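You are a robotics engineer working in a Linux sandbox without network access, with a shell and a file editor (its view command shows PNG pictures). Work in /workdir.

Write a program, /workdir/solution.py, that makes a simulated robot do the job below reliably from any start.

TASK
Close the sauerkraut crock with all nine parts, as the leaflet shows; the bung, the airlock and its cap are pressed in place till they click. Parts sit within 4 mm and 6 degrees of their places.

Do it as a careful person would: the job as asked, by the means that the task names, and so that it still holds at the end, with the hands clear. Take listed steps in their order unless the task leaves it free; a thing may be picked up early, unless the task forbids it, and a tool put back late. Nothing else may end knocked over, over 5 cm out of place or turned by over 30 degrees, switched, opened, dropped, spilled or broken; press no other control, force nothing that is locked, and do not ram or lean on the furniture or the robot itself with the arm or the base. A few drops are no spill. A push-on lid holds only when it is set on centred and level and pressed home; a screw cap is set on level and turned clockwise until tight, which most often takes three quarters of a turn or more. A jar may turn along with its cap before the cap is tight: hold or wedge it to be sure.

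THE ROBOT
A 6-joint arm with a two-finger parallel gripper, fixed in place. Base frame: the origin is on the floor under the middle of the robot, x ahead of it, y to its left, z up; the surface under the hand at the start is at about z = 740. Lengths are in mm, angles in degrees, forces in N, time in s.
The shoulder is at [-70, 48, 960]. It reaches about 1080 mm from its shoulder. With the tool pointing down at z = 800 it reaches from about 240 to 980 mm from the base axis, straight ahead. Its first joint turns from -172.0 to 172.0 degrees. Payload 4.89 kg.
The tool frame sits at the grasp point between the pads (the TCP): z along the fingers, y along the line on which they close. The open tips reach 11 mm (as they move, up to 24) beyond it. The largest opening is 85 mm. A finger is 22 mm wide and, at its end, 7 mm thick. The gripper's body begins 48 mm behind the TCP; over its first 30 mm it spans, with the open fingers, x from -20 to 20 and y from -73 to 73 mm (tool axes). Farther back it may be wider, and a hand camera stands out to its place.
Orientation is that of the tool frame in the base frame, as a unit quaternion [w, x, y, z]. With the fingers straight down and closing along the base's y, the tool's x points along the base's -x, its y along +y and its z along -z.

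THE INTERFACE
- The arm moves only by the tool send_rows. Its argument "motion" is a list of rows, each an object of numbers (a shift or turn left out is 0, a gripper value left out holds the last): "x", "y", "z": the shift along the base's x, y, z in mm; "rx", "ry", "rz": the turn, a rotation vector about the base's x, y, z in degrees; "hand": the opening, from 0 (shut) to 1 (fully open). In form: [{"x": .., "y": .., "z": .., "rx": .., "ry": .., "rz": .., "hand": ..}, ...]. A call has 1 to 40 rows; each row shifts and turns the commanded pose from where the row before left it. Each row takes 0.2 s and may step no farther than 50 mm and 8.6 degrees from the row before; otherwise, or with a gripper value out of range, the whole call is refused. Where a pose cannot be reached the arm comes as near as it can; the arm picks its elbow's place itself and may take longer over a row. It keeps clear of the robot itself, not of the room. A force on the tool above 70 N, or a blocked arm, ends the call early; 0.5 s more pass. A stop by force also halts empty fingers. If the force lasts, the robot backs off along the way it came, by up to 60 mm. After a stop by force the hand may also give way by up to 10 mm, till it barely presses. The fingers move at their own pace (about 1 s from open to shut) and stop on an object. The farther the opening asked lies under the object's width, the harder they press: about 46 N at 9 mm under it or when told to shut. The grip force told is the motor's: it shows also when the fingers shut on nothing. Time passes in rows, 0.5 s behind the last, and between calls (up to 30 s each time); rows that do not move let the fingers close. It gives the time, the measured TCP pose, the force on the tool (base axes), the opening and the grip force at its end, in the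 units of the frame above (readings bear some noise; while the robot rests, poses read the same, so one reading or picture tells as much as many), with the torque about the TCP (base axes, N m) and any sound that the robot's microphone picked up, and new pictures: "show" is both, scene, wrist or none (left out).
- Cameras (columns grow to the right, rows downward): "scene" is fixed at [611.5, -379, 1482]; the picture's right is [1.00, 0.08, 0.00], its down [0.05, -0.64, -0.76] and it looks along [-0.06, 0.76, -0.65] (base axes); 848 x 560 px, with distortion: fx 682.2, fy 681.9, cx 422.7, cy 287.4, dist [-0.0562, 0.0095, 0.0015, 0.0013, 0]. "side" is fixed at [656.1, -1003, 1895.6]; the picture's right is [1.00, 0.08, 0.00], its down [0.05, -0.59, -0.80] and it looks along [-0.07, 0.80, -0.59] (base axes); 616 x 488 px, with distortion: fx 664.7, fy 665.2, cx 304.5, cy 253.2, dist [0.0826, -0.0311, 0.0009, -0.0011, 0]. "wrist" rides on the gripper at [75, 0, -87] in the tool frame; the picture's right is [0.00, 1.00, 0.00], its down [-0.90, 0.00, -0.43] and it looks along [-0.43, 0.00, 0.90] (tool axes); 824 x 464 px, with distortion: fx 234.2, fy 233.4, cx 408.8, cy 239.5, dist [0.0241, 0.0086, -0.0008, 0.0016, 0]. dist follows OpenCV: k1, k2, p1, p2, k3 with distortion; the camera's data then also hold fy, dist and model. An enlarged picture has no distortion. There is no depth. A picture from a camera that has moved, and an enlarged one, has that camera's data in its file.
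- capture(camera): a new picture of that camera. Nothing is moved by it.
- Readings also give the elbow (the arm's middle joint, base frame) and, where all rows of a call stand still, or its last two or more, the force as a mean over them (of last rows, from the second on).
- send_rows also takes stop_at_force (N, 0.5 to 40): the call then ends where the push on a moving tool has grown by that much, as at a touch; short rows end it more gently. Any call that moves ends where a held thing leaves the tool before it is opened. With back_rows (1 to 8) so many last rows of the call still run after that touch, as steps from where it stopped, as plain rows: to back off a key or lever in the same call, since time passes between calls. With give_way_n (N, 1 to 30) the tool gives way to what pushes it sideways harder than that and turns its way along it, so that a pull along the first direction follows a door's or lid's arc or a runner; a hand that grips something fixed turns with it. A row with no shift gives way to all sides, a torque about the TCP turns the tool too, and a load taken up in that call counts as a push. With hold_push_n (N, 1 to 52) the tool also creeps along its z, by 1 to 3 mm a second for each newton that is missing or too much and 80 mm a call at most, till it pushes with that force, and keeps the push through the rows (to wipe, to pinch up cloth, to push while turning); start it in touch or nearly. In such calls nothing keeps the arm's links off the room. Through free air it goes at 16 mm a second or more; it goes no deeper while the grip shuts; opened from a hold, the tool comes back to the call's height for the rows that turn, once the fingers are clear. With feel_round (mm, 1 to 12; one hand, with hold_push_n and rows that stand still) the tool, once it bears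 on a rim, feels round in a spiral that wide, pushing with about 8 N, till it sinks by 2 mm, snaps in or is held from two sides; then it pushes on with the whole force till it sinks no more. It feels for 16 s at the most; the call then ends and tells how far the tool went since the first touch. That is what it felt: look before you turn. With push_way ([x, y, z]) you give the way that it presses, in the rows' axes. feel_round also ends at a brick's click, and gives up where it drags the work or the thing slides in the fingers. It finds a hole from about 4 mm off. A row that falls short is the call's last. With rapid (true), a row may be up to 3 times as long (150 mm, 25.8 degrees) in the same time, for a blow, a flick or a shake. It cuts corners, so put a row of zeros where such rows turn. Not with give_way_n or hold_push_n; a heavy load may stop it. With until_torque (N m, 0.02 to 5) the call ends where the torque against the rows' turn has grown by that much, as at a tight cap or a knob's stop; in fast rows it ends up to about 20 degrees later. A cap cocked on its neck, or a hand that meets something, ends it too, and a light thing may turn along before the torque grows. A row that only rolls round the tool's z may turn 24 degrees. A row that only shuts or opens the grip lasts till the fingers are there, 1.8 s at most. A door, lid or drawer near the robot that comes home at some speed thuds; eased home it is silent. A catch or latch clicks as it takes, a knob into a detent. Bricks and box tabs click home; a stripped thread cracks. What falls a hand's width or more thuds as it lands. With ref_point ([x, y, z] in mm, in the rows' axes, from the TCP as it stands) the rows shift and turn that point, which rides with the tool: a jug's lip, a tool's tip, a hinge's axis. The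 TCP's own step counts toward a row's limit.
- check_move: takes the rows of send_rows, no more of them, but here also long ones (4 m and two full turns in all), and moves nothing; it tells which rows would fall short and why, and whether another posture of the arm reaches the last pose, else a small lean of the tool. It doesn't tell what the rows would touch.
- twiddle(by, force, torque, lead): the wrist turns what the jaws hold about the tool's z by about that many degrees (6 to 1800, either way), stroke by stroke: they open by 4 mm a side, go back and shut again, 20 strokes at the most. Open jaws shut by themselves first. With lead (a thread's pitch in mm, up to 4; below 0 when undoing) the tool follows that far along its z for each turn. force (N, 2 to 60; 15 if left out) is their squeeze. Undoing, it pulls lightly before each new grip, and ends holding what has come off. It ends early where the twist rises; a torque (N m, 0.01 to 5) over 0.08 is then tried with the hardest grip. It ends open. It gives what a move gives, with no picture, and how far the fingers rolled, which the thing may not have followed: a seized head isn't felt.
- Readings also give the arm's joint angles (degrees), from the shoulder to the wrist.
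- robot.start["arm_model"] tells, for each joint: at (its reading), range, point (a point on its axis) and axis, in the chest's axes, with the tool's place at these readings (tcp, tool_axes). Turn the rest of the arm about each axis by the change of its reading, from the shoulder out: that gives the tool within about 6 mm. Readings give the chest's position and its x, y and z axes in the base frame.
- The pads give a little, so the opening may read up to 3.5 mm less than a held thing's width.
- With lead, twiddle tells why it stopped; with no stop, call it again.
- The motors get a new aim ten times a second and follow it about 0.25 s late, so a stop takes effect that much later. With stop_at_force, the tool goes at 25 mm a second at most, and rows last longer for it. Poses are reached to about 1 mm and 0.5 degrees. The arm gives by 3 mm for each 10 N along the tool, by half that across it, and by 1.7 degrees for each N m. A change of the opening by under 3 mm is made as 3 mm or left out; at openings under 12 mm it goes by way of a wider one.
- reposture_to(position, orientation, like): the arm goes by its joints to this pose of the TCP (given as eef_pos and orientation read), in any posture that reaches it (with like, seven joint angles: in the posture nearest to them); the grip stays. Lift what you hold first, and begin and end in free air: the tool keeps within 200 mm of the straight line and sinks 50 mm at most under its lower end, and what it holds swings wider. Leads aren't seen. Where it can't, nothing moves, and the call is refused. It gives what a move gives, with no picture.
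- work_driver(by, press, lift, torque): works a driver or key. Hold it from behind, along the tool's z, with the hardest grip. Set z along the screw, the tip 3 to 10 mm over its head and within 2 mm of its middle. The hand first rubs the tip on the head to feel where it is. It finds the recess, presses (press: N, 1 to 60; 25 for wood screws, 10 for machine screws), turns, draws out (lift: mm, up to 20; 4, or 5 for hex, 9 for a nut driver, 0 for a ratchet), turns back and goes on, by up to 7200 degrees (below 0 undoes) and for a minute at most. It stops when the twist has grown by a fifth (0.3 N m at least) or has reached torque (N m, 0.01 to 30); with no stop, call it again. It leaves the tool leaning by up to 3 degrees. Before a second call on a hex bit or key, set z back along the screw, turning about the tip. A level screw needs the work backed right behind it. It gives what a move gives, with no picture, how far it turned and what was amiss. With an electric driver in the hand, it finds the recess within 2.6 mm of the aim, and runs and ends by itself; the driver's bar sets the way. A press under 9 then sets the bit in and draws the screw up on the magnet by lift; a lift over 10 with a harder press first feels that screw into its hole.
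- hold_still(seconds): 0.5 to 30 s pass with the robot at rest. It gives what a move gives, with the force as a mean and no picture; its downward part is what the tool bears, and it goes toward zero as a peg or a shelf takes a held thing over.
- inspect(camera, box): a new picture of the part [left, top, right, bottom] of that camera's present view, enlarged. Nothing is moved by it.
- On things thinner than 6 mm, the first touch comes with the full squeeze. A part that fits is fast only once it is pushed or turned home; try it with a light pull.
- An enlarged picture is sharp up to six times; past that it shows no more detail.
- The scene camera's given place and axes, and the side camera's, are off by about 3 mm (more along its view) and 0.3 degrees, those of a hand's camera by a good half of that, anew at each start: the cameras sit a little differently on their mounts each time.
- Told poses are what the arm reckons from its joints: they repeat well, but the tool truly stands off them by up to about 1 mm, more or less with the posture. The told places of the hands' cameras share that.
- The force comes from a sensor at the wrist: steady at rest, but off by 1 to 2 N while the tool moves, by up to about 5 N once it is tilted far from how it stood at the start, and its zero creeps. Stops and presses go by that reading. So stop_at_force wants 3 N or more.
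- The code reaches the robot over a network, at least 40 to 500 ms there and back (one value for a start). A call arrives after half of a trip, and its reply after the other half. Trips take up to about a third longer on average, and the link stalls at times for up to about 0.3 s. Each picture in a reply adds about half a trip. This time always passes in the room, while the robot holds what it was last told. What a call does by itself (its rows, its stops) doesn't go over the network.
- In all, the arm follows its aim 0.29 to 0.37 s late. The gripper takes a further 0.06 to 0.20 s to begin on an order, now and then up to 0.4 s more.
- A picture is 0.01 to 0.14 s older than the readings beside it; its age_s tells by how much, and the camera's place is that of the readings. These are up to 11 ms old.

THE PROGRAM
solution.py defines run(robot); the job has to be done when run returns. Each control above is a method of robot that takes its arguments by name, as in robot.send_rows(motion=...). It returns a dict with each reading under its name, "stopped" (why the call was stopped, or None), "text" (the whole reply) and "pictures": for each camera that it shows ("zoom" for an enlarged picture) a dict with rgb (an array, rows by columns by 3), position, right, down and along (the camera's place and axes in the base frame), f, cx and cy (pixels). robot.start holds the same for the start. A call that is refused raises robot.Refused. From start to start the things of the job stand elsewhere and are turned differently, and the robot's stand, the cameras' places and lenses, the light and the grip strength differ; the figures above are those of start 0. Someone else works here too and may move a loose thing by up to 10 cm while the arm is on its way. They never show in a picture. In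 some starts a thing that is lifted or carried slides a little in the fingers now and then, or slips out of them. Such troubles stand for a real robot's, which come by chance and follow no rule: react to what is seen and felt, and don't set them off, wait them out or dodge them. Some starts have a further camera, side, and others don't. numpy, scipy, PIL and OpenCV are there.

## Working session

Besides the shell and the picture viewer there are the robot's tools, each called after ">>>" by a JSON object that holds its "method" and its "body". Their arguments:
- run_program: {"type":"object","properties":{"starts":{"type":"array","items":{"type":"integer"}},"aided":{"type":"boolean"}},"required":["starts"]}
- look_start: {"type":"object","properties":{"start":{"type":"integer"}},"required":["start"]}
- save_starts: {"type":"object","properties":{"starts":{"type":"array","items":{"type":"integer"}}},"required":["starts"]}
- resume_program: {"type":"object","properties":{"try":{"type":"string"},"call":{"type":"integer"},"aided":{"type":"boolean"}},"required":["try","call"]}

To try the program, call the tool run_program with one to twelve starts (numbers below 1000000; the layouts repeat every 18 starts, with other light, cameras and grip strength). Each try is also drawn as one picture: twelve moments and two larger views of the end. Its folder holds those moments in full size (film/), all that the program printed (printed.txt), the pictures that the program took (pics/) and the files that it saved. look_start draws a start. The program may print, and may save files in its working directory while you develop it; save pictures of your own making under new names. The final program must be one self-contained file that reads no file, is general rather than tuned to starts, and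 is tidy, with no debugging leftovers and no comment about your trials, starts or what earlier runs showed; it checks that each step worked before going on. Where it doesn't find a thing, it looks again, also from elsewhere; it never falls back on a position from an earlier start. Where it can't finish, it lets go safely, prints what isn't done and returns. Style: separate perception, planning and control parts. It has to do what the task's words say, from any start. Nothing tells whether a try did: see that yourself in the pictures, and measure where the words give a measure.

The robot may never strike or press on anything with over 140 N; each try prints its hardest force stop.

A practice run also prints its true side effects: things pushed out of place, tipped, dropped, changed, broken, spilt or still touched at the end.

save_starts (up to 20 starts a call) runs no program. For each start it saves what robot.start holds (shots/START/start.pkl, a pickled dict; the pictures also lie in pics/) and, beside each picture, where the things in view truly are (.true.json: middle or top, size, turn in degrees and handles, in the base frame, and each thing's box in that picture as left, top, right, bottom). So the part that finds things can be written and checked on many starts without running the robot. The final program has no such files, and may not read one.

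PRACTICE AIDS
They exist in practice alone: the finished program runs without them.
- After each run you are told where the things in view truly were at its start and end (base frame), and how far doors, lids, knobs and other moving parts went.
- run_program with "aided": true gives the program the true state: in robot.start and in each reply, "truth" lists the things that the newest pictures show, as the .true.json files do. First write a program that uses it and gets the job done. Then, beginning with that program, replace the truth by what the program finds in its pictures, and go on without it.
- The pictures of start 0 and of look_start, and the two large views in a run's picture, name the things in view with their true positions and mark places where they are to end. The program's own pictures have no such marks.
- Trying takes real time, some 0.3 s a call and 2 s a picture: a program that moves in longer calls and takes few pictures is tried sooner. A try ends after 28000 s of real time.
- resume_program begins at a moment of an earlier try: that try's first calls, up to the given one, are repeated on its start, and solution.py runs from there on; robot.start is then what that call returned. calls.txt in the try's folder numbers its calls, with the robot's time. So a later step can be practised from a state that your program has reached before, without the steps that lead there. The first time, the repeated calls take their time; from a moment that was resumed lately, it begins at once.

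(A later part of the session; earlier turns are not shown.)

```bash
cd /workdir && cat src/00_head.py src/10_geometry.py src/20_shapes.py
```

```text
"""Close the sauerkraut crock: press plate, two weights, seal, lid, bung, airlock, float, cap.

Parts of this file: geometry and shapes, perception, planning, control, and the job itself.
Lengths are in mm, angles in degrees, forces in N.
"""
import functools
import itertools
import math
from dataclasses import dataclass, field

import cv2
import numpy as np
from scipy import ndimage
from scipy.spatial.transform import Rotation

# ======================================================================================
# Geometry
# ======================================================================================

X, Y, Z = np.eye(3)


def unit(v):
    v = np.asarray(v, float)
    return v / np.maximum(np.linalg.norm(v, axis=-1, keepdims=True), 1e-12)


def length(v):
    return float(np.linalg.norm(v))


def turn(axis, degrees):
    return Rotation.from_rotvec(unit(axis) * np.radians(degrees)).as_matrix()


def rotvec(matrix):
    return Rotation.from_matrix(matrix).as_rotvec(degrees=True)


def angle_between(a, b):
    return float(np.degrees(np.arctan2(length(np.cross(a, b)), np.dot(a, b))))


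def swing(a, b):
    """The shortest turn that takes direction a to direction b."""
    axis = np.cross(a, b)
    if length(axis) < 1e-9:
        axis = np.cross(a, X if abs(unit(a)[0]) < 0.9 else Y)
    return turn(axis, angle_between(a, b))


def heading(degrees):
    return np.array([np.cos(np.radians(degrees)), np.sin(np.radians(degrees)), 0.0])


def bearing(v):
    return float(np.degrees(np.arctan2(v[1], v[0])))


class Pose:
    """A rigid placement: the axes R (as columns) and the origin p."""

    def __init__(self, R=None, p=(0, 0, 0)):
        self.R = np.eye(3) if R is None else np.array(R, float)
        self.p = np.array(p, float)

    def __matmul__(self, other):
        return Pose(self.R @ other.R, self.apply(other.p))

    @property
    def axis(self):
        return self.R[:, 2]

    def inverse(self):
        return Pose(self.R.T, -self.R.T @ self.p)

    def apply(self, points):
        return np.asarray(points, float) @ self.R.T + self.p

    def local(self, points):
        return (np.asarray(points, float) - self.p) @ self.R

    def shifted(self, by):
        return Pose(self.R, self.p + by)

    def turned(self, rotation, pivot):
        return Pose(rotation @ self.R, pivot + rotation @ (self.p - pivot))


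def twist(values):
    """The pose for a small shift (three values, mm) and turn (three values, radians)."""
    return Pose(Rotation.from_rotvec(values[3:]).as_matrix(), values[:3])


def along_axis(height):
    return Pose(p=(0, 0, height))


class Round:
    """A solid of revolution about its z, from a closed counter-clockwise (radius, height) outline."""

    def __init__(self, outline, pose=None, faint=(), ends=True):
        self.outline = np.array(outline, float)
        self.pose = pose or Pose()
        self.run = np.roll(self.outline, -1, axis=0) - self.outline
        self.normal = unit(np.c_[self.run[:, 1], -self.run[:, 0]])
        self.circles = [i for i, (r, _) in enumerate(self.outline) if ends and r > 0 and i not in faint]

    def edges(self, eye, step):
        """Points, tangents, outward directions and weights of the edges that face the eye."""
        eye = self.pose.local(eye)
        found = []
        for i in self.circles:
            r, z = self.outline[i]
            count = int(np.clip(2 * np.pi * r / step, 16, 120))
            a = (np.arange(count) + 0.37 * i) * 2 * np.pi / count
            radial = np.c_[np.cos(a), np.sin(a), np.zeros(count)]
            points = r * radial + z * Z
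            sides = [n[0] * radial + n[1] * Z for n in (self.normal[i - 1], self.normal[i])]
            facing = sum((np.sum((eye - points) * side, axis=1) > 0).astype(int) for side in sides)
            weight = np.array([0.0, 1.0, 0.5])[facing]
            found.append((points, np.cross(Z, radial), unit(sides[0] + sides[1]), weight))
        for (r, z), run, (nr, nz) in zip(self.outline, self.run, self.normal):
            if length(run) < 3 or nr < 0.5 or r <= 0:
                continue
            cosine = (nr * r + nz * (z - eye[2])) / max(nr * np.hypot(*eye[:2]), 1e-9)
            if abs(cosine) >= 1:
                continue
            count = int(np.clip(length(run) / step, 2, 30))
            t = ((np.arange(count) + 0.5) / count)[:, None]
            for sign in (-1, 1):
                radial = heading(bearing(eye) + sign * np.degrees(np.arccos(cosine)))
                line = run[0] * radial + run[1] * Z
                ones = np.ones((count, 1))
                found.append((r * radial + z * Z + t * line, ones * unit(line),
                              ones * (nr * radial + nz * Z), ones[:, 0]))
        return _gathered(found, self.pose)

    def hides(self, eye, points):
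        """Which points lie behind or inside this solid, seen from the eye."""
        start = self.pose.local(points)
        ray = self.pose.local(eye) - start
        (r0, z0), (dr, dz) = self.outline.T[:, None, :], self.run.T[:, None, :]
        sx, sy, sz = start.T[:, :, None]
        rx, ry, rz = ray.T[:, :, None]
        flat = np.abs(dz) < 1e-6
        with np.errstate(all="ignore"):
            t = (z0 - sz) / rz
            radius = np.hypot(sx + t * rx, sy + t * ry)
            hit = flat & (t > 0) & (t < 1) & ((radius - r0) * (radius - r0 - dr) < 0)
            slope = dr / np.where(flat, 1, dz)
            r_start, r_rate = r0 + slope * (sz - z0), slope * rz
            a = rx ** 2 + ry ** 2 - r_rate ** 2
            b = sx * rx + sy * ry - r_start * r_rate
            root = np.sqrt(b ** 2 - a * (sx ** 2 + sy ** 2 - r_start ** 2))
            for t in ((-b - root) / a, (-b + root) / a):
                z = sz + t * rz
                hit |= ~flat & (t > 0) & (t < 1) & ((z - z0) * (z - z0 - dz) < 0)
        return hit.any(axis=1)

    def distance(self, points):
        """Distance from the surface, negative inside."""
        local = self.pose.local(points)
        q = np.c_[np.hypot(local[:, 0], local[:, 1]), local[:, 2]]
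        return _polygon_distance(q, self.outline, self.run, (self.outline[:, 0] > 0) | (self.run[:, 0] > 0))

    def hull(self):
        ways = np.array([heading(a) for a in range(0, 360, 30)])
        return self.pose.apply(np.vstack([r * ways + z * Z for r, z in self.outline]))

    def surface(self, step):
        """Points spread over the surface, with their outward normals."""
        points, normals = [], []
        for corner, run, (nr, nz) in zip(self.outline, self.run, self.normal):
            for t in np.arange(0, 1, 1 / np.ceil(length(run) / step)):
                r, z = corner + t * run
                if r > 0:
                    a = np.linspace(0, 2 * np.pi, int(max(12, 2 * np.pi * r / step)), endpoint=False)
                    radial = np.c_[np.cos(a), np.sin(a), 0 * a]
                    points.append(r * radial + z * Z)
                    normals.append(nr * radial + nz * Z)
        return self.pose.apply(np.vstack(points)), np.vstack(normals) @ self.pose.R.T


class Prism:
    """A convex counter-clockwise (x, y) outline, drawn out between two heights and then coated by `rounding`."""

    def __init__(self, outline, bottom, top, pose=None, rounding=0.0):
        self.rounding = rounding
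        self.outline = np.array(outline, float)
        self.bottom, self.top = bottom, top
        self.pose = pose or Pose()
        self.run = np.roll(self.outline, -1, axis=0) - self.outline
        self.sides = unit(np.c_[self.run[:, 1], -self.run[:, 0], np.zeros(len(self.run))])
        self.normals = np.vstack([self.sides, Z, -Z])
        self.levels = np.r_[np.sum(self.sides[:, :2] * self.outline, axis=1), top, -bottom]

    def edges(self, eye, step):
        eye = self.pose.local(eye)
        facing = (self.normals @ eye > self.levels + self.rounding).astype(int)
        count = len(self.outline)
        found = []

        def add(start, line, first, second):
            n = int(max(1, round(length(line) / step)))
            crease = 0.5 if self.normals[first] @ self.normals[second] < 0.7 and not self.rounding else 0.0
            weight = (0.0, 1.0, crease)[facing[first] + facing[second]]
            if weight:
                ones, outward = np.ones((n, 1)), unit(self.normals[first] + self.normals[second])
                grazed = unit(np.cross(line, eye - start))
                start = start + self.rounding * np.sign(grazed @ outward) * grazed
                found.append((start + ((np.arange(n) + 0.5) / n)[:, None] * line, ones * unit(line), ones * outward,
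                              weight * ones[:, 0]))

        for i, (corner, run) in enumerate(zip(self.outline, self.run)):
            add(np.r_[corner, self.top], np.r_[run, 0], i, count)
            add(np.r_[corner, self.bottom], np.r_[run, 0], i, count + 1)
            add(np.r_[corner, self.bottom], (self.top - self.bottom) * Z, i, (i - 1) % count)
        return _gathered(found, self.pose)

    def hides(self, eye, points):
        start = self.pose.local(points)
        gap = self.levels - start @ self.normals.T
        rate = (self.pose.local(eye) - start) @ self.normals.T
        t = gap / np.where(np.abs(rate) < 1e-9, 1e-9, rate)
        entering = rate <= -1e-9
        return np.where(entering, t, 0).max(axis=1) < np.where(entering, 1, t).min(axis=1)

    def distance(self, points):
        local = self.pose.local(points)
        across = _polygon_distance(local[:, :2], self.outline, self.run, slice(None))
        upward = np.maximum(local[:, 2] - self.top, self.bottom - local[:, 2])
        outside = np.hypot(np.maximum(across, 0), np.maximum(upward, 0))
        return outside + np.minimum(np.maximum(across, upward), 0) - self.rounding

    def hull(self):
        corners = np.array([(x, y, z) for x, y in self.outline for z in (self.bottom, self.top)])
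        return self.pose.apply(np.vstack([corners + self.rounding * way for way in (X, Y, Z, -X, -Y, -Z)]))

    def surface(self, step):
        points, normals = [], []
        middle = self.outline.mean(axis=0)
        heights = np.linspace(self.bottom, self.top, int(np.ceil((self.top - self.bottom) / step)) + 1)
        for corner, run, side in zip(self.outline, self.run, self.sides):
            for t in np.arange(0, 1, 1 / np.ceil(length(run) / step)):
                rim = corner + t * run
                points += [np.r_[rim, z] for z in heights]
                normals += [side] * len(heights)
                for s in np.arange(0, 1, 1 / np.ceil(length(rim - middle) / step))[1:]:
                    points += [np.r_[rim + s * (middle - rim), z] for z in (self.top, self.bottom)]
                    normals += [Z, -Z]
        normals = np.array(normals)
        return self.pose.apply(points + self.rounding * normals), normals @ self.pose.R.T


class Heap:
    """A crumpled cloth: it rises from the edge of its footprint, a grid of flags that begins at `low`."""

    def __init__(self, footprint, low, step, height):
        self.low, self.step = np.array(low, float), step
        inside = (ndimage.distance_transform_edt(footprint) - ndimage.distance_transform_edt(~footprint)) * step
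        self.tops = np.minimum(inside - 6, height)

    def _top(self, points):
        return ndimage.map_coordinates(self.tops, ((points[:, :2] - self.low) / self.step).T[::-1], order=1,
                                       mode="nearest")

    def hides(self, eye, points):
        return (self._top(points) > -6) & (points[:, 2] < 60)

    def distance(self, points):
        return 0.7 * (points[:, 2] - self._top(points))

    def hull(self):
        rows, columns = np.nonzero(self.tops > -6)
        return np.c_[self.low + self.step * np.c_[columns, rows], np.maximum(self.tops[rows, columns], 0)]


def box(low, high, rounding=0.0):
    (x0, y0, z0), (x1, y1, z1) = np.minimum(low, high) + rounding, np.maximum(low, high) - rounding
    return Prism([(x0, y0), (x1, y0), (x1, y1), (x0, y1)], z0, z1, rounding=rounding)


def rod(start, end, radius):
    span = np.subtract(end, start, dtype=float)
    size = length(span)
    return Round([(0, 0), (radius, 0), (radius, size), (0, size)], Pose(swing(Z, span), start), ends=False)


def _gathered(found, pose):
    if not found:
        return np.zeros((0, 3)), np.zeros((0, 3)), np.zeros((0, 3)), np.zeros(0)
    points, tangents, outward, weight = (np.concatenate(column) for column in zip(*found))
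    keep = weight > 0
    return pose.apply(points[keep]), tangents[keep] @ pose.R.T, outward[keep] @ pose.R.T, weight[keep]


def _polygon_distance(points, corners, runs, bounding):
    offset = points[:, None, :] - corners
    t = np.clip(np.sum(offset * runs, axis=2) / np.sum(runs ** 2, axis=1), 0, 1)
    gap = np.linalg.norm(offset - t[:, :, None] * runs, axis=2)[:, bounding].min(axis=1)
    with np.errstate(all="ignore"):
        share = offset[:, :, 1] / runs[:, 1]
        crossings = ((offset[:, :, 1] < 0) != (offset[:, :, 1] < runs[:, 1])) & (offset[:, :, 0] < share * runs[:, 0])
    return np.where(crossings.sum(axis=1) % 2 == 1, -gap, gap)


class Shape:
    """The solids that make up one thing, in its own frame (origin under its middle, z up)."""

    def __init__(self, solids, round_about_z=True):
        self.solids = solids
        self.is_round = round_about_z
        points = np.vstack([solid.hull() for solid in solids])
        self.middle = (points.min(axis=0) + points.max(axis=0)) / 2
        self.size = np.ptp(points, axis=0)
        self.radius = float(np.linalg.norm(points - self.middle, axis=1).max())
        self.height = float(points[:, 2].max())

    def edges(self, eye, step):
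        points, tangents, outward, weight = (
            np.concatenate(column) for column in zip(*(solid.edges(eye, step) for solid in self.solids)))
        seen = ~self.hides(eye, points + 0.12 * outward)
        return points[seen], tangents[seen], outward[seen], weight[seen]

    def hides(self, eye, points):
        return np.any([solid.hides(eye, points) for solid in self.solids], axis=0)

    def distance(self, points):
        return np.min([solid.distance(points) for solid in self.solids], axis=0)

    def skin(self):
        """Points spread over the surface, and their outward normals."""
        pieces = [solid.surface(np.clip(self.radius / 6, 4, 11)) for solid in self.solids]
        return tuple(np.vstack(column) for column in zip(*pieces))


class Squashed(Shape):
    """A soft shape, pressed to a share of its width along its y."""

    def __init__(self, shape, share):
        super().__init__(shape.solids)
        self.whole, self.scale = shape, np.array([1, share, 1])

    def edges(self, eye, step):
        points, tangents, outward, weight = self.whole.edges(eye / self.scale, step)
        return points * self.scale, unit(tangents * self.scale), outward, weight

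    def hides(self, eye, points):
        return self.whole.hides(eye / self.scale, points / self.scale)


class Group(Shape):
    """Several bodies as one shape, in the base frame."""

    def __init__(self, bodies):
        points = np.vstack([body.points for body in bodies])
        super().__init__([box(points.min(axis=0), points.max(axis=0))], round_about_z=False)
        self.bodies = bodies

    def edges(self, eye, step):
        found = [_gathered([body.shape.edges(body.pose.local(eye), body.shape.radius / 10)], body.pose)
                 for body in self.bodies]
        points, tangents, outward, weight = (np.concatenate(column) for column in zip(*found))
        seen = ~np.any([body.hides(eye, points + 0.12 * outward) for body in self.bodies], axis=0)
        return points[seen], tangents[seen], outward[seen], weight[seen]


@dataclass
class Body:
    """A shape at a pose in the base frame."""
    shape: Shape
    pose: Pose

    @property
    def middle(self):
        return self.pose.apply(self.shape.middle)

    @property
    def tilt(self):
        return angle_between(self.pose.axis, Z)

    @property
    def points(self):
        return self.pose.apply(self.shape.skin[0])

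    def at(self, pose):
        return Body(self.shape, pose)

    def hides(self, eye, points):
        ray = unit(points - eye)
        offset = self.middle - eye
        near = offset @ offset - (ray @ offset) ** 2 < self.shape.radius ** 2
        hidden = np.zeros(len(points), bool)
        if near.any():
            hidden[near] = self.shape.hides(self.pose.local(eye), self.pose.local(points[near]))
        return hidden

    def distance(self, points, within=60.0):
        """Distance of points from the body; exact where it is under `within`."""
        local = self.pose.local(points)
        gap = np.max(np.abs(local - self.shape.middle) - self.shape.size / 2 - 3, axis=1)
        near = gap < within
        if near.any():
            gap[near] = self.shape.distance(local[near])
        return gap


# ======================================================================================
# Shapes of the things
# ======================================================================================

def _crock_handles():
    corners = [(72, -22.5, 70.5), (85.5, -15, 70.5), (85.5, 15, 70.5), (72, 22.5, 70.5)]
    return [rod(np.multiply(a, (side, 1, 1)), np.multiply(b, (side, 1, 1)), 4.8)
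            for side in (-1, 1) for a, b in zip(corners, corners[1:])]


def _half_moon(radius, gap):
    start = np.degrees(np.arcsin(gap / radius))
    return [radius * heading(a)[:2] for a in np.linspace(start, 180 - start, 17)]


def _rounded_rectangle(half_length, half_width, radius):
    return [np.multiply((half_length - radius, half_width - radius), np.sign(heading(corner + 45)[:2]))
            + radius * heading(corner + a)[:2] for corner in (0, 90, 180, 270) for a in (0, 30, 60, 90)]


MAT_LENGTH, MAT_WIDTH, MAT_HEIGHT = 840.0, 280.0, 12.0
LEAFLET_WIDTH, LEAFLET_LEAN = 420.0, 27.0
CROCK_BODY = Round([(0, 0), (71.3, 0), (71.3, 90), (80, 90), (80, 103.2), (79.2, 104), (75.3, 104), (74.5, 103.2),
                    (74.5, 100), (64.8, 100), (64, 99.2), (64, 55), (0, 55)], faint=(1, 2, 11))
SHAPES = {
    "crock": Shape([CROCK_BODY] + _crock_handles(), round_about_z=False),
    "bowl": Shape([CROCK_BODY]),
    "handles": Shape(_crock_handles(), round_about_z=False),
    "plate": Shape([Round([(0, 0), (60.3, 0), (61.5, 1.2), (61.5, 4.8), (60.3, 6), (8, 6), (8, 34), (6, 36), (0, 36)])]),
    "weight": Shape([Prism(_half_moon(59, 12), 2, 16, rounding=2), box((-17.5, 26.6, 13.6), (17.5, 37.9, 34), 2.2)],
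                    round_about_z=False),
    "seal": Shape([Round([(65.3, 0.3), (73.5, 0.3), (73.5, 10.2), (72.7, 11), (66.1, 11), (65.3, 10.2)])]),
    "lid": Shape([Round([(10.4, 0), (63.5, 0), (63.5, 7), (77.2, 7), (78, 7.8), (78, 16.2), (77.2, 17), (22, 17),
                         (22, 36.2), (21.2, 37), (11.5, 37), (10.4, 35.9)])]),
    "bung": Shape([Round([(4.7, 0), (8.3, 0), (10, 1.8), (10, 12), (14.2, 12), (15, 12.8), (15, 23.2), (14.2, 24),
                          (5.9, 24), (4.7, 22.8)])]),
    "airlock": Shape([Round([(0, 0), (3.2, 0), (4.2, 1), (4.2, 20), (17.2, 20), (18, 20.8), (18, 68), (15, 68),
                             (15, 24), (4.4, 24), (4.4, 57), (3.2, 58.2), (0, 58.2)])]),
    "float": Shape([Round([(7.5, 0), (9.8, 0), (10.5, 0.7), (10.5, 30.7), (10.5, 33.3), (9.8, 34), (0, 34), (0, 31),
                           (7.5, 31)])]),
    "cap": Shape([Round([(18.5, 0), (21, 0), (21.5, 0.5), (21.5, 7.5), (21.5, 11.2), (20.7, 12), (0, 12), (0, 7.5),
                         (18.5, 7.5)])]),
    "holder": Shape([Round([(5, 0), (16, 0), (16, 15.2), (15.2, 16), (6, 16), (5, 15)])]),
    "mat": Shape([Prism(_rounded_rectangle(MAT_LENGTH / 2, MAT_WIDTH / 2, 20), 0, MAT_HEIGHT)], round_about_z=False),
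    "leaflet": Shape([Prism([(-3, 0), (190, 0), (140, 268), (130, 268)], -LEAFLET_WIDTH / 2 - 10, LEAFLET_WIDTH / 2 + 10,
                            Pose(np.column_stack([Y, Z, X])))], round_about_z=False),
}
```

```bash
cd /workdir && cat src/25_robot.py src/28_world.py src/30_fit.py
```

```text
# ======================================================================================
# The robot's own shape and reach
# ======================================================================================

FULL_OPENING = 85.0
PAD_LENGTH, PAD_HALF_WIDTH, PAD_THICKNESS = 37.5, 11.0, 7.0
FINGERS_DOWN = turn(Y, 180)
CAMERA_PLACE = np.array([75.0, 0.0, -87.6])


def tip_reach(opening):
    """How far the finger tips lie beyond the TCP; they swing forward as they close."""
    return float(np.sqrt(57.15 ** 2 - (opening / 2 - 4.9) ** 2) - 32.3)


def pad_boxes(opening):
    half, tip = opening / 2, tip_reach(opening)
    return [box((-PAD_HALF_WIDTH, side * half, tip - PAD_LENGTH), (PAD_HALF_WIDTH, side * (half + PAD_THICKNESS), tip))
            for side in (-1, 1)]


@functools.lru_cache(maxsize=None)
def hand_shape(opening):
    half, tip = opening / 2, tip_reach(opening)
    knuckle = np.array([(half + 1, tip - 38), (half + 15, tip - 38), (half + 31, tip - 47),
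                        (63 + 0.25 * half, -63 - 0.4 * half), (60, -78 - 0.4 * half), (7, -84)])
    solids = pad_boxes(opening)
    for side in (-1, 1):
        solids.append(box((-8, side * (half + 6), tip - 40), (8, side * (half + 13.7), tip - 6.5)))
        outline = cv2.convexHull(np.float32(knuckle * (side, 1)))[:, 0]
        solids.append(Prism(outline, -18, 18, Pose(np.column_stack([Y, Z, X]))))
    solids += [box((-15, -42, -100), (15, 42, -48)), rod((0, 0, -100), (0, 0, -200), 39),
               box((-55, -25, -122), (-30, 25, -83)), box((36, -6, -127), (70, 6, -103))]
    return Shape(solids, round_about_z=False)


@functools.lru_cache(maxsize=None)
def hand_points(opening):
    """Points on the hand, each with the room it needs: little at the tips, more toward the wrist."""
    solids = hand_shape(opening).solids + [box((63, -15, -119), (99, 15, -82))]
    points = np.vstack([solid.surface(5 if i < 2 else 14)[0] for i, solid in enumerate(solids)])
    return points, np.interp(tip_reach(opening) - points[:, 2], (10, 40, 100), (1.0, 3.0, 8.0))


class Kinematics:
    """The arm in its working posture: elbow up, wrist out. Joints are numbered from 0, at the base."""

    def __init__(self, start):
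        model = start["arm_model"]
        moving = [i for i, axis in enumerate(model["axis"]) if length(axis) > 0.5]
        points = np.array(model["point"])[moving] + start["chest position"]
        axes = np.array(model["axis"])[moving]
        self.limits = np.array(model["range"])[moving]
        self.base = points[0]
        self.sideways = (points - self.base) @ axes[1]
        self.upper, self.fore = (length(np.cross(points[i + 1] - points[i], axes[1])) for i in (1, 2))
        self.wrist = -(points[5] - points[4]) @ axes[4]
        self.hand = (np.add(model["tcp"], start["chest position"]) - points[4]) @ axes[5]

    def joints(self, tool):
        """Joint angles for a tool pose; the arm is taken as stretched where it can't reach that far."""
        x, z = tool.R[:, 0], tool.R[:, 2]
        centre = tool.p - self.hand * z - self.base
        q0 = math.atan2(centre[1], centre[0]) - math.asin(min(1, self.sideways[4] / math.hypot(*centre[:2])))
        out, side = np.array([math.cos(q0), math.sin(q0), 0]), np.array([-math.sin(q0), math.cos(q0), 0])
        q4 = math.acos(min(1, max(-1, z @ side)))
        pitch = math.atan2(-z @ out, -z[2])
        link = math.cos(pitch) * out - math.sin(pitch) * Z
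        radial, height = (centre - self.wrist * link) @ out, centre[2] - self.wrist * link[2]
        bend = (radial ** 2 + height ** 2 - self.upper ** 2 - self.fore ** 2) / (2 * self.upper * self.fore)
        q2 = math.acos(min(1, max(-1, bend)))
        q1 = math.atan2(radial, height) - math.atan2(self.fore * math.sin(q2), self.upper + self.fore * math.cos(q2))
        q5 = math.atan2(tool.R[:, 1] @ link, -x @ link)
        return np.degrees([q0, q1, q2, q1 + q2 - pitch, q4, q5])

    def reaches(self, tool, spare=1.0):
        """Whether the pose lies clear of the joints' ends, of the stretched arm and of the wrist's dead points."""
        q = self.joints(tool)
        return (np.all((q > self.limits[:, 0] + 6 * spare) & (q < self.limits[:, 1] - 6 * spare))
                and 12 + 10 * spare < q[2] < 140 and abs(q[4] - 90) < 68 - 6 * spare)

    def wrist_angles(self, tool):
        """The tool's attitude as pitch (toward the base), sideways swing and roll."""
        q = self.joints(tool)
        return np.array([q[1] + q[2] - q[3], q[4], q[5]])

    def pose(self, position, angles):
        pitch, swing_angle, roll = angles
        offset = self.sideways[4] + self.hand * math.cos(math.radians(swing_angle))
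        away = np.subtract(position, self.base)[:2]
        q0 = bearing(away) - math.degrees(math.asin(np.clip(offset / length(away), -1, 1)))
        return Pose(turn(Z, q0) @ turn(Y, pitch) @ turn(X, 90 - swing_angle) @ turn(Z, -roll) @ FINGERS_DOWN, position)

    def pose_within_reach(self, position, angles):
        """The same, but drawn in toward the base as far as it takes."""
        inward = unit(np.r_[(self.base - position)[:2], 0])
        poses = (self.pose(position + pull * inward, angles) for pull in range(0, 200, 10))
        return next((pose for pose in poses if self.reaches(pose, 0.7)), self.pose(position, angles))

    def links(self, tool):
        """The arm's links as (from, to, radius)."""
        q0, q1, q2, q3 = self.joints(tool)[:4]
        out, side = heading(q0), heading(q0 + 90)

        def direction(angle):
            return math.cos(math.radians(angle)) * Z + math.sin(math.radians(angle)) * out

        elbow = self.base + self.upper * direction(q1)
        wrist = elbow + self.fore * direction(q1 + q2)
        link, wide = direction(q1 + q2 - q3 + 90), self.sideways[4] * side
        centre = wrist + wide + self.wrist * link
        return [(self.base + wide, elbow + wide, 58), (elbow - 30 * side, elbow + 1.3 * wide, 62), (elbow, wrist, 44),
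                (wrist - 30 * side, wrist + wide, 44), (wrist + wide - 35 * link, centre, 44),
                (centre - 35 * tool.axis, centre + 60 * tool.axis, 44)]

    def points(self, tool, opening):
        """Points on the hand and in the arm, each with the room it needs."""
        points, room = hand_points(round(opening))
        links = self.links(tool)[2:]
        return (np.vstack([tool.apply(points)] + [np.linspace(a, b, 8) for a, b, _ in links]),
                np.concatenate([room] + [np.full(8, radius + 15.0) for _, _, radius in links]))

    def bodies(self, tool, opening):
        """The hand and the arm, as things that hide others."""
        return [Body(hand_shape(round(opening)), tool)] + [
            Body(Shape([rod(a, b, radius)]), Pose()) for a, b, radius in self.links(tool)]


# ======================================================================================
# What is known about the table
# ======================================================================================

TABLE_HEIGHT = 740.0
HOME_DISTANCE, HOME_ANGLE = 3.2, 4.5


class Trouble(Exception):
    """A step didn't go as planned; a new look and a new try may mend it."""


def kind_of(name):
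    return name.split()[0]


@dataclass
class Seat:
    """Where a part goes: on the axis of its support, so high over the support's origin."""
    support: str
    height: float
    entry: float            # how far it goes down from where it first may touch
    clicks: bool = False


SEATS = {
    "plate": Seat("crock", 55, 49),
    "weight": Seat("crock", 61, 43),
    "seal": Seat("crock", 100, 4),
    "lid": Seat("crock", 104, 7),
    "bung": Seat("lid", 25, 12, clicks=True),
    "airlock": Seat("bung", 4, 20, clicks=True),
    "float": Seat("airlock", 27, 41),
    "cap": Seat("airlock", 60.5, 7.5, clicks=True),
}
ORDER = ("plate", "weight 1", "weight 2", "seal", "lid", "bung", "airlock", "float", "cap")


class World:
    """Fixed things, loose things (the crock and its parts), and which parts are in the crock."""

    def __init__(self):
        self.fixed = {"table": Body(Shape([box((-2000, -2000, -300), (2000, 2000, 0))]), along_axis(TABLE_HEIGHT))}
        self.loose = {}
        self.seated = []
        self.handled = set()    # the parts that have been lifted, and so may have fallen anywhere
        self.held = None    # the name of the part in the hand
        self.grip = None

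    def bodies(self, *without):
        return [body for name, body in {**self.fixed, **self.loose}.items() if name not in without]

    def hiders(self, *without):
        return self.bodies("table", "mat", *without)

    def carry(self, tool):
        """Put the held part where the hand has it."""
        if self.held:
            self.loose[self.held] = Body(SHAPES[kind_of(self.held)], tool @ self.grip.pose.inverse())

    def shift_crock(self, change):
        """Move the crock together with all that sits in it."""
        for name in ("crock", *self.seated):
            self.loose[name] = self.loose[name].at(change @ self.loose[name].pose)

    def ground(self, point):
        """The height of the mat or the table under a point."""
        mat = self.fixed["mat"]
        probe = np.array([[point[0], point[1], mat.middle[2]]])
        return mat.pose.p[2] + MAT_HEIGHT * (mat.distance(probe)[0] < 0)

    def is_on_crock(self, name):
        return length(self.loose["crock"].pose.local(self.loose[name].middle)[:2]) < 75

    def seats(self, name):
        """The poses in which a part is home, leaving aside the free spin of a round one."""
        seat = SEATS[kind_of(name)]
        home = self.loose[seat.support].pose @ along_axis(seat.height)
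        if kind_of(name) != "weight":
            return [home]
        taken = [self.loose[other].middle for other in self.seated if kind_of(other) == "weight" and other != name]
        return [pose for pose in (home, home @ Pose(turn(Z, 180))) if all(pose.local(point)[1] < 0 for point in taken)]

    def misplacement(self, name):
        """How far a part is from home: sideways, upward, and in degrees."""
        body = self.loose[name]
        errors = []
        for seat in self.seats(name):
            offset = seat.local(body.middle) - body.shape.middle
            angle = angle_between(seat.axis, body.pose.axis) if body.shape.is_round else length(
                rotvec(seat.R.T @ body.pose.R))
            errors.append((length(offset[:2]), offset[2], angle))
        return min(errors, key=lambda error: error[0])

    def is_home(self, name):
        sideways, upward, angle = self.misplacement(name)
        if name == "float":     # once it is down in the airlock, its walls keep it within the limits
            return sideways < 5 and abs(upward) < 2.5
        return math.hypot(sideways, upward) < HOME_DISTANCE and angle < HOME_ANGLE

    def is_entered(self, name):
        """Whether a part that clicks sits in the mouth of its seat, ready to be pressed."""
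        seat, (sideways, upward, angle) = SEATS[kind_of(name)], self.misplacement(name)
        return seat.clicks and sideways < 4 and upward < seat.entry - 1.2 and angle < 11


# ======================================================================================
# Perception: pictures, and fitting shapes to their edges
# ======================================================================================

class View:
    """One picture without distortion, with its camera's pose (x right, y down, z along the view)."""

    def __init__(self, camera, picture, mount=None, blockers=(), slack=0.3):
        self.camera = camera
        self.rgb = np.ascontiguousarray(picture["rgb"][:, :, :3])
        self.f, self.centre = float(picture["f"]), np.array([picture["cx"], picture["cy"]], float)
        axes = np.column_stack([picture[key] for key in ("right", "down", "along")])
        self.told = Pose(Rotation.from_matrix(axes).as_matrix(), picture["position"])
        self.pose = self.told @ (mount or Pose())
        self.blockers = list(blockers)
        self.slack = slack
        self._levels = {}

    def project(self, points):
        local = self.pose.local(points)
        depth = np.maximum(local[..., 2], 1.0)
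        return self.f * local[..., :2] / depth[..., None] + self.centre, depth

    def rays(self, pixels):
        flat = (np.asarray(pixels, float) - self.centre) / self.f
        return unit(np.concatenate([flat, np.ones(flat.shape[:-1] + (1,))], axis=-1) @ self.pose.R.T)

    def on_plane(self, pixels, height):
        rays = self.rays(pixels)
        return self.pose.p + rays * ((height - self.pose.p[2]) / np.minimum(rays[..., 2:], -1e-3))

    def shows(self, points, others=(), margin=2):
        """Which points are inside the picture and not behind the robot or other things."""
        pixels, depth = self.project(points)
        size = np.array(self.rgb.shape[1::-1])
        seen = np.all((pixels > margin) & (pixels < size - 1 - margin), axis=1) & (depth > 10)
        for body in (*self.blockers, *others):
            if seen.any():
                seen[seen] = ~body.hides(self.pose.p, points[seen])
        return seen

    def hsv(self):
        """Hue (from -60 to 300, so that red is in one piece), saturation and value."""
        smooth = cv2.GaussianBlur(self.rgb, (0, 0), 0.8).astype(np.float32) / 255
        hue, saturation, value = cv2.split(cv2.cvtColor(smooth, cv2.COLOR_RGB2HSV))
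        return (hue + 60) % 360 - 60, saturation, value

    def shade(self, blur):
        """Blurred logarithm of the colours, in which an edge is as strong in shadow as in light."""
        level = int(np.clip(round(2 * np.log2(max(blur, 0.7))), -1, 6))
        if level not in self._levels:
            smooth = cv2.GaussianBlur(self.rgb.astype(np.float32), (0, 0), 2 ** (level / 2))
            self._levels[level] = np.log(smooth + 18)
        return self._levels[level], 2 ** (level / 2)


@dataclass
class Edges:
    """Points on a shape's edges in one view, and where the picture has edges beside each of them."""
    points: np.ndarray
    across: np.ndarray      # a shift d of a point moves it by d @ across (mm) across its edge
    weight: np.ndarray
    offsets: np.ndarray     # the picture's edges, in mm across
    strength: np.ndarray    # 0 to 1


EDGE_CHOICES = 5
CLEAR_EDGE = 0.09


def find_edges(view, body, others, reach, grain):
    """Search `reach` mm to both sides of the body's visible edges, resolving details of `grain` mm."""
    step = max(body.shape.radius / 22, 1.4 * grain)
    points, tangents, _, weight = body.shape.edges(body.pose.local(view.pose.p), step)
    points, tangents = body.pose.apply(points), tangents @ body.pose.R.T
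    seen = view.shows(points, others)
    points, tangents, weight = points[seen], tangents[seen], weight[seen]
    if len(points) < 8:
        return None
    pixels, depth = view.project(points)
    way = view.project(points + 0.5 * tangents)[0] - pixels
    scale = view.f / depth
    weight = weight * np.clip(np.linalg.norm(way, axis=1) / (0.5 * scale), 0.05, 1)
    way = unit(way)
    normal = np.c_[-way[:, 1], way[:, 0]]
    across = np.c_[normal, -np.sum(normal * (pixels - view.centre), axis=1) / view.f] @ view.pose.R.T

    shade, blur = view.shade(0.5 * grain * np.median(scale))
    pitch = max(0.7 * blur, 0.6)
    half = int(np.ceil(reach * np.median(scale) / pitch)) + 4
    line = pixels[:, None, :] + (np.arange(-half, half + 1) * pitch)[None, :, None] * normal[:, None, :]
    taps = []
    for side in (-2.2, 0, 2.2):
        at = (line + side * blur * way[:, None, :]).astype(np.float32)
        taps.append(cv2.remap(shade, at[..., 0], at[..., 1], cv2.INTER_LINEAR, borderMode=cv2.BORDER_REPLICATE))
    profile = sum(taps) / 3
    slope = np.linalg.norm(profile[:, 2:] - profile[:, :-2], axis=2)
    sideways = np.linalg.norm(taps[2] - taps[0], axis=2)[:, 1:-1] * pitch / (2.2 * blur)
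    before, here, after = slope[:, :-2], slope[:, 1:-1], slope[:, 2:]
    floor = ndimage.minimum_filter1d(slope, 9, axis=1)[:, 1:-1]
    rise = np.maximum(here - floor - 1.2 * sideways[:, 1:-1], 0) * 1.8
    strength = np.where((here > before) & (here >= after), rise ** 2 / (rise ** 2 + CLEAR_EDGE ** 2), 0)
    place = np.arange(-half + 2, half - 1) + 0.5 * (after - before) / np.maximum(2 * here - before - after, 1e-6)
    offsets = np.where(strength > 0, place, 0) * pitch / scale[:, None]
    best = np.argsort(-strength * (1 - 0.3 * np.abs(offsets) / reach), axis=1)[:, :EDGE_CHOICES]
    return Edges(points, across, weight, np.take_along_axis(offsets, best, 1), np.take_along_axis(strength, best, 1))


def twist_rates(edges, frame):
    """How the edge points move across their edges for a twist given in a frame."""
    return np.c_[edges.across @ frame.R, np.cross(edges.points - frame.p, edges.across) @ frame.R]


def align(edges, rates, centre, grain, starts, rounds=8):
    """Find the values that bring most points onto edges. The values are in units of their prior spread."""
    offsets = np.vstack([e.offsets for e in edges]).astype(np.float32)
    strength = np.vstack([e.strength for e in edges]).astype(np.float32)
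    weight = np.concatenate([e.weight / max(e.weight.sum(), 40) for e in edges]) * 60
    values = np.array(starts, float)
    for width in np.geomspace(2.2 * grain, 0.7 * grain, rounds) if len(values) > 1 else [0.7 * grain] * rounds:
        miss = offsets - (values @ rates.T).astype(np.float32)[:, :, None]
        pull = strength * np.exp(-0.5 * (miss / np.float32(width)) ** 2)
        best = pull.argmax(axis=2)[:, :, None]
        pull, miss = (np.take_along_axis(a, best, 2)[:, :, 0] for a in (pull, miss))
        force = weight * pull / width ** 2
        stiffness = (rates.T * force[:, None, :]) @ rates + np.eye(rates.shape[1])
        push = (force * miss) @ rates - (values - centre)
        merit = pull @ weight - 0.5 * np.sum((values - centre) ** 2, axis=1)
        values = values + np.linalg.solve(stiffness, push[:, :, None])[:, :, 0]
    return values[merit.argmax()]


def agreement(edges, shift, grain):
    """The share of the edge points that have an edge of the picture at them."""
    miss = edges.offsets - np.reshape(shift, (-1, 1))
    pull = (edges.strength * np.exp(-0.5 * (miss / grain) ** 2)).max(axis=1)
    return float(pull @ edges.weight / edges.weight.sum())


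@dataclass
class Fit:
    body: Body
    score: float = 0.0
    scores: dict = field(default_factory=dict)     # by view
    shifts: dict = field(default_factory=dict)     # by view: how far off the body appears in it


COARSE = ((9.0, 1.6, 40), (4.0, 0.8, 24))
ROUGH = ((5.0, 1.2, 24), (2.5, 0.8, 12))
FINE = ((3.0, 0.5, 24), (1.5, 0.25, 12))


def fit_body(views, body, shift=3.0, tilt=4.0, spin=0.0, stages=FINE, others=(), axes=None):
    """Move a body till its edges lie on those in the views.

    shift, tilt and spin tell how far off it may be, along and about `axes` (by default its own).
    """
    random = np.random.default_rng(0)
    spread = np.r_[np.broadcast_to(shift, 3), np.radians(np.r_[np.broadcast_to(tilt, 2), spin])]
    frame = Pose(body.pose.R if axes is None else axes, body.middle)
    total = np.zeros(6)
    moved = body
    for reach, grain, tries in stages:
        found = [(view, find_edges(view, moved, others, reach + 2 * view.slack, grain)) for view in views]
        found = [(view, edges) for view, edges in found if edges is not None]
        if not found:
            return Fit(body)
        blocks = []
        for i, (view, edges) in enumerate(found):
            slack = np.zeros((len(edges.points), 2 * len(found)))
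            slack[:, 2 * i:2 * i + 2] = edges.across @ view.pose.R[:, :2] * view.slack
            blocks.append(np.c_[twist_rates(edges, Pose(frame.R, moved.middle)) * spread, slack])
        rates = np.vstack(blocks)
        scatter = np.minimum(1, 0.25 * reach / np.maximum(np.sqrt(np.mean(rates ** 2, axis=0)), 1e-9))
        starts = random.normal(size=(tries, rates.shape[1])) * scatter
        starts[0] = 0
        centre = np.r_[-total, np.zeros(2 * len(found))]
        values = align([edges for _, edges in found], rates, centre, grain, starts)
        total = total + values[:6]
        moved = body.at(frame @ twist(total * spread) @ frame.inverse() @ body.pose)
    fit = Fit(moved)
    amounts = [min(edges.weight.sum(), 60) for _, edges in found]
    for i, ((view, edges), block) in enumerate(zip(found, blocks)):
        fit.scores[view] = agreement(edges, block @ values, grain)
        fit.shifts[view] = view.pose.R[:, :2] @ values[6 + 2 * i:8 + 2 * i] * view.slack
        fit.score += fit.scores[view] * amounts[i] / max(sum(amounts), 20)
    return fit
```

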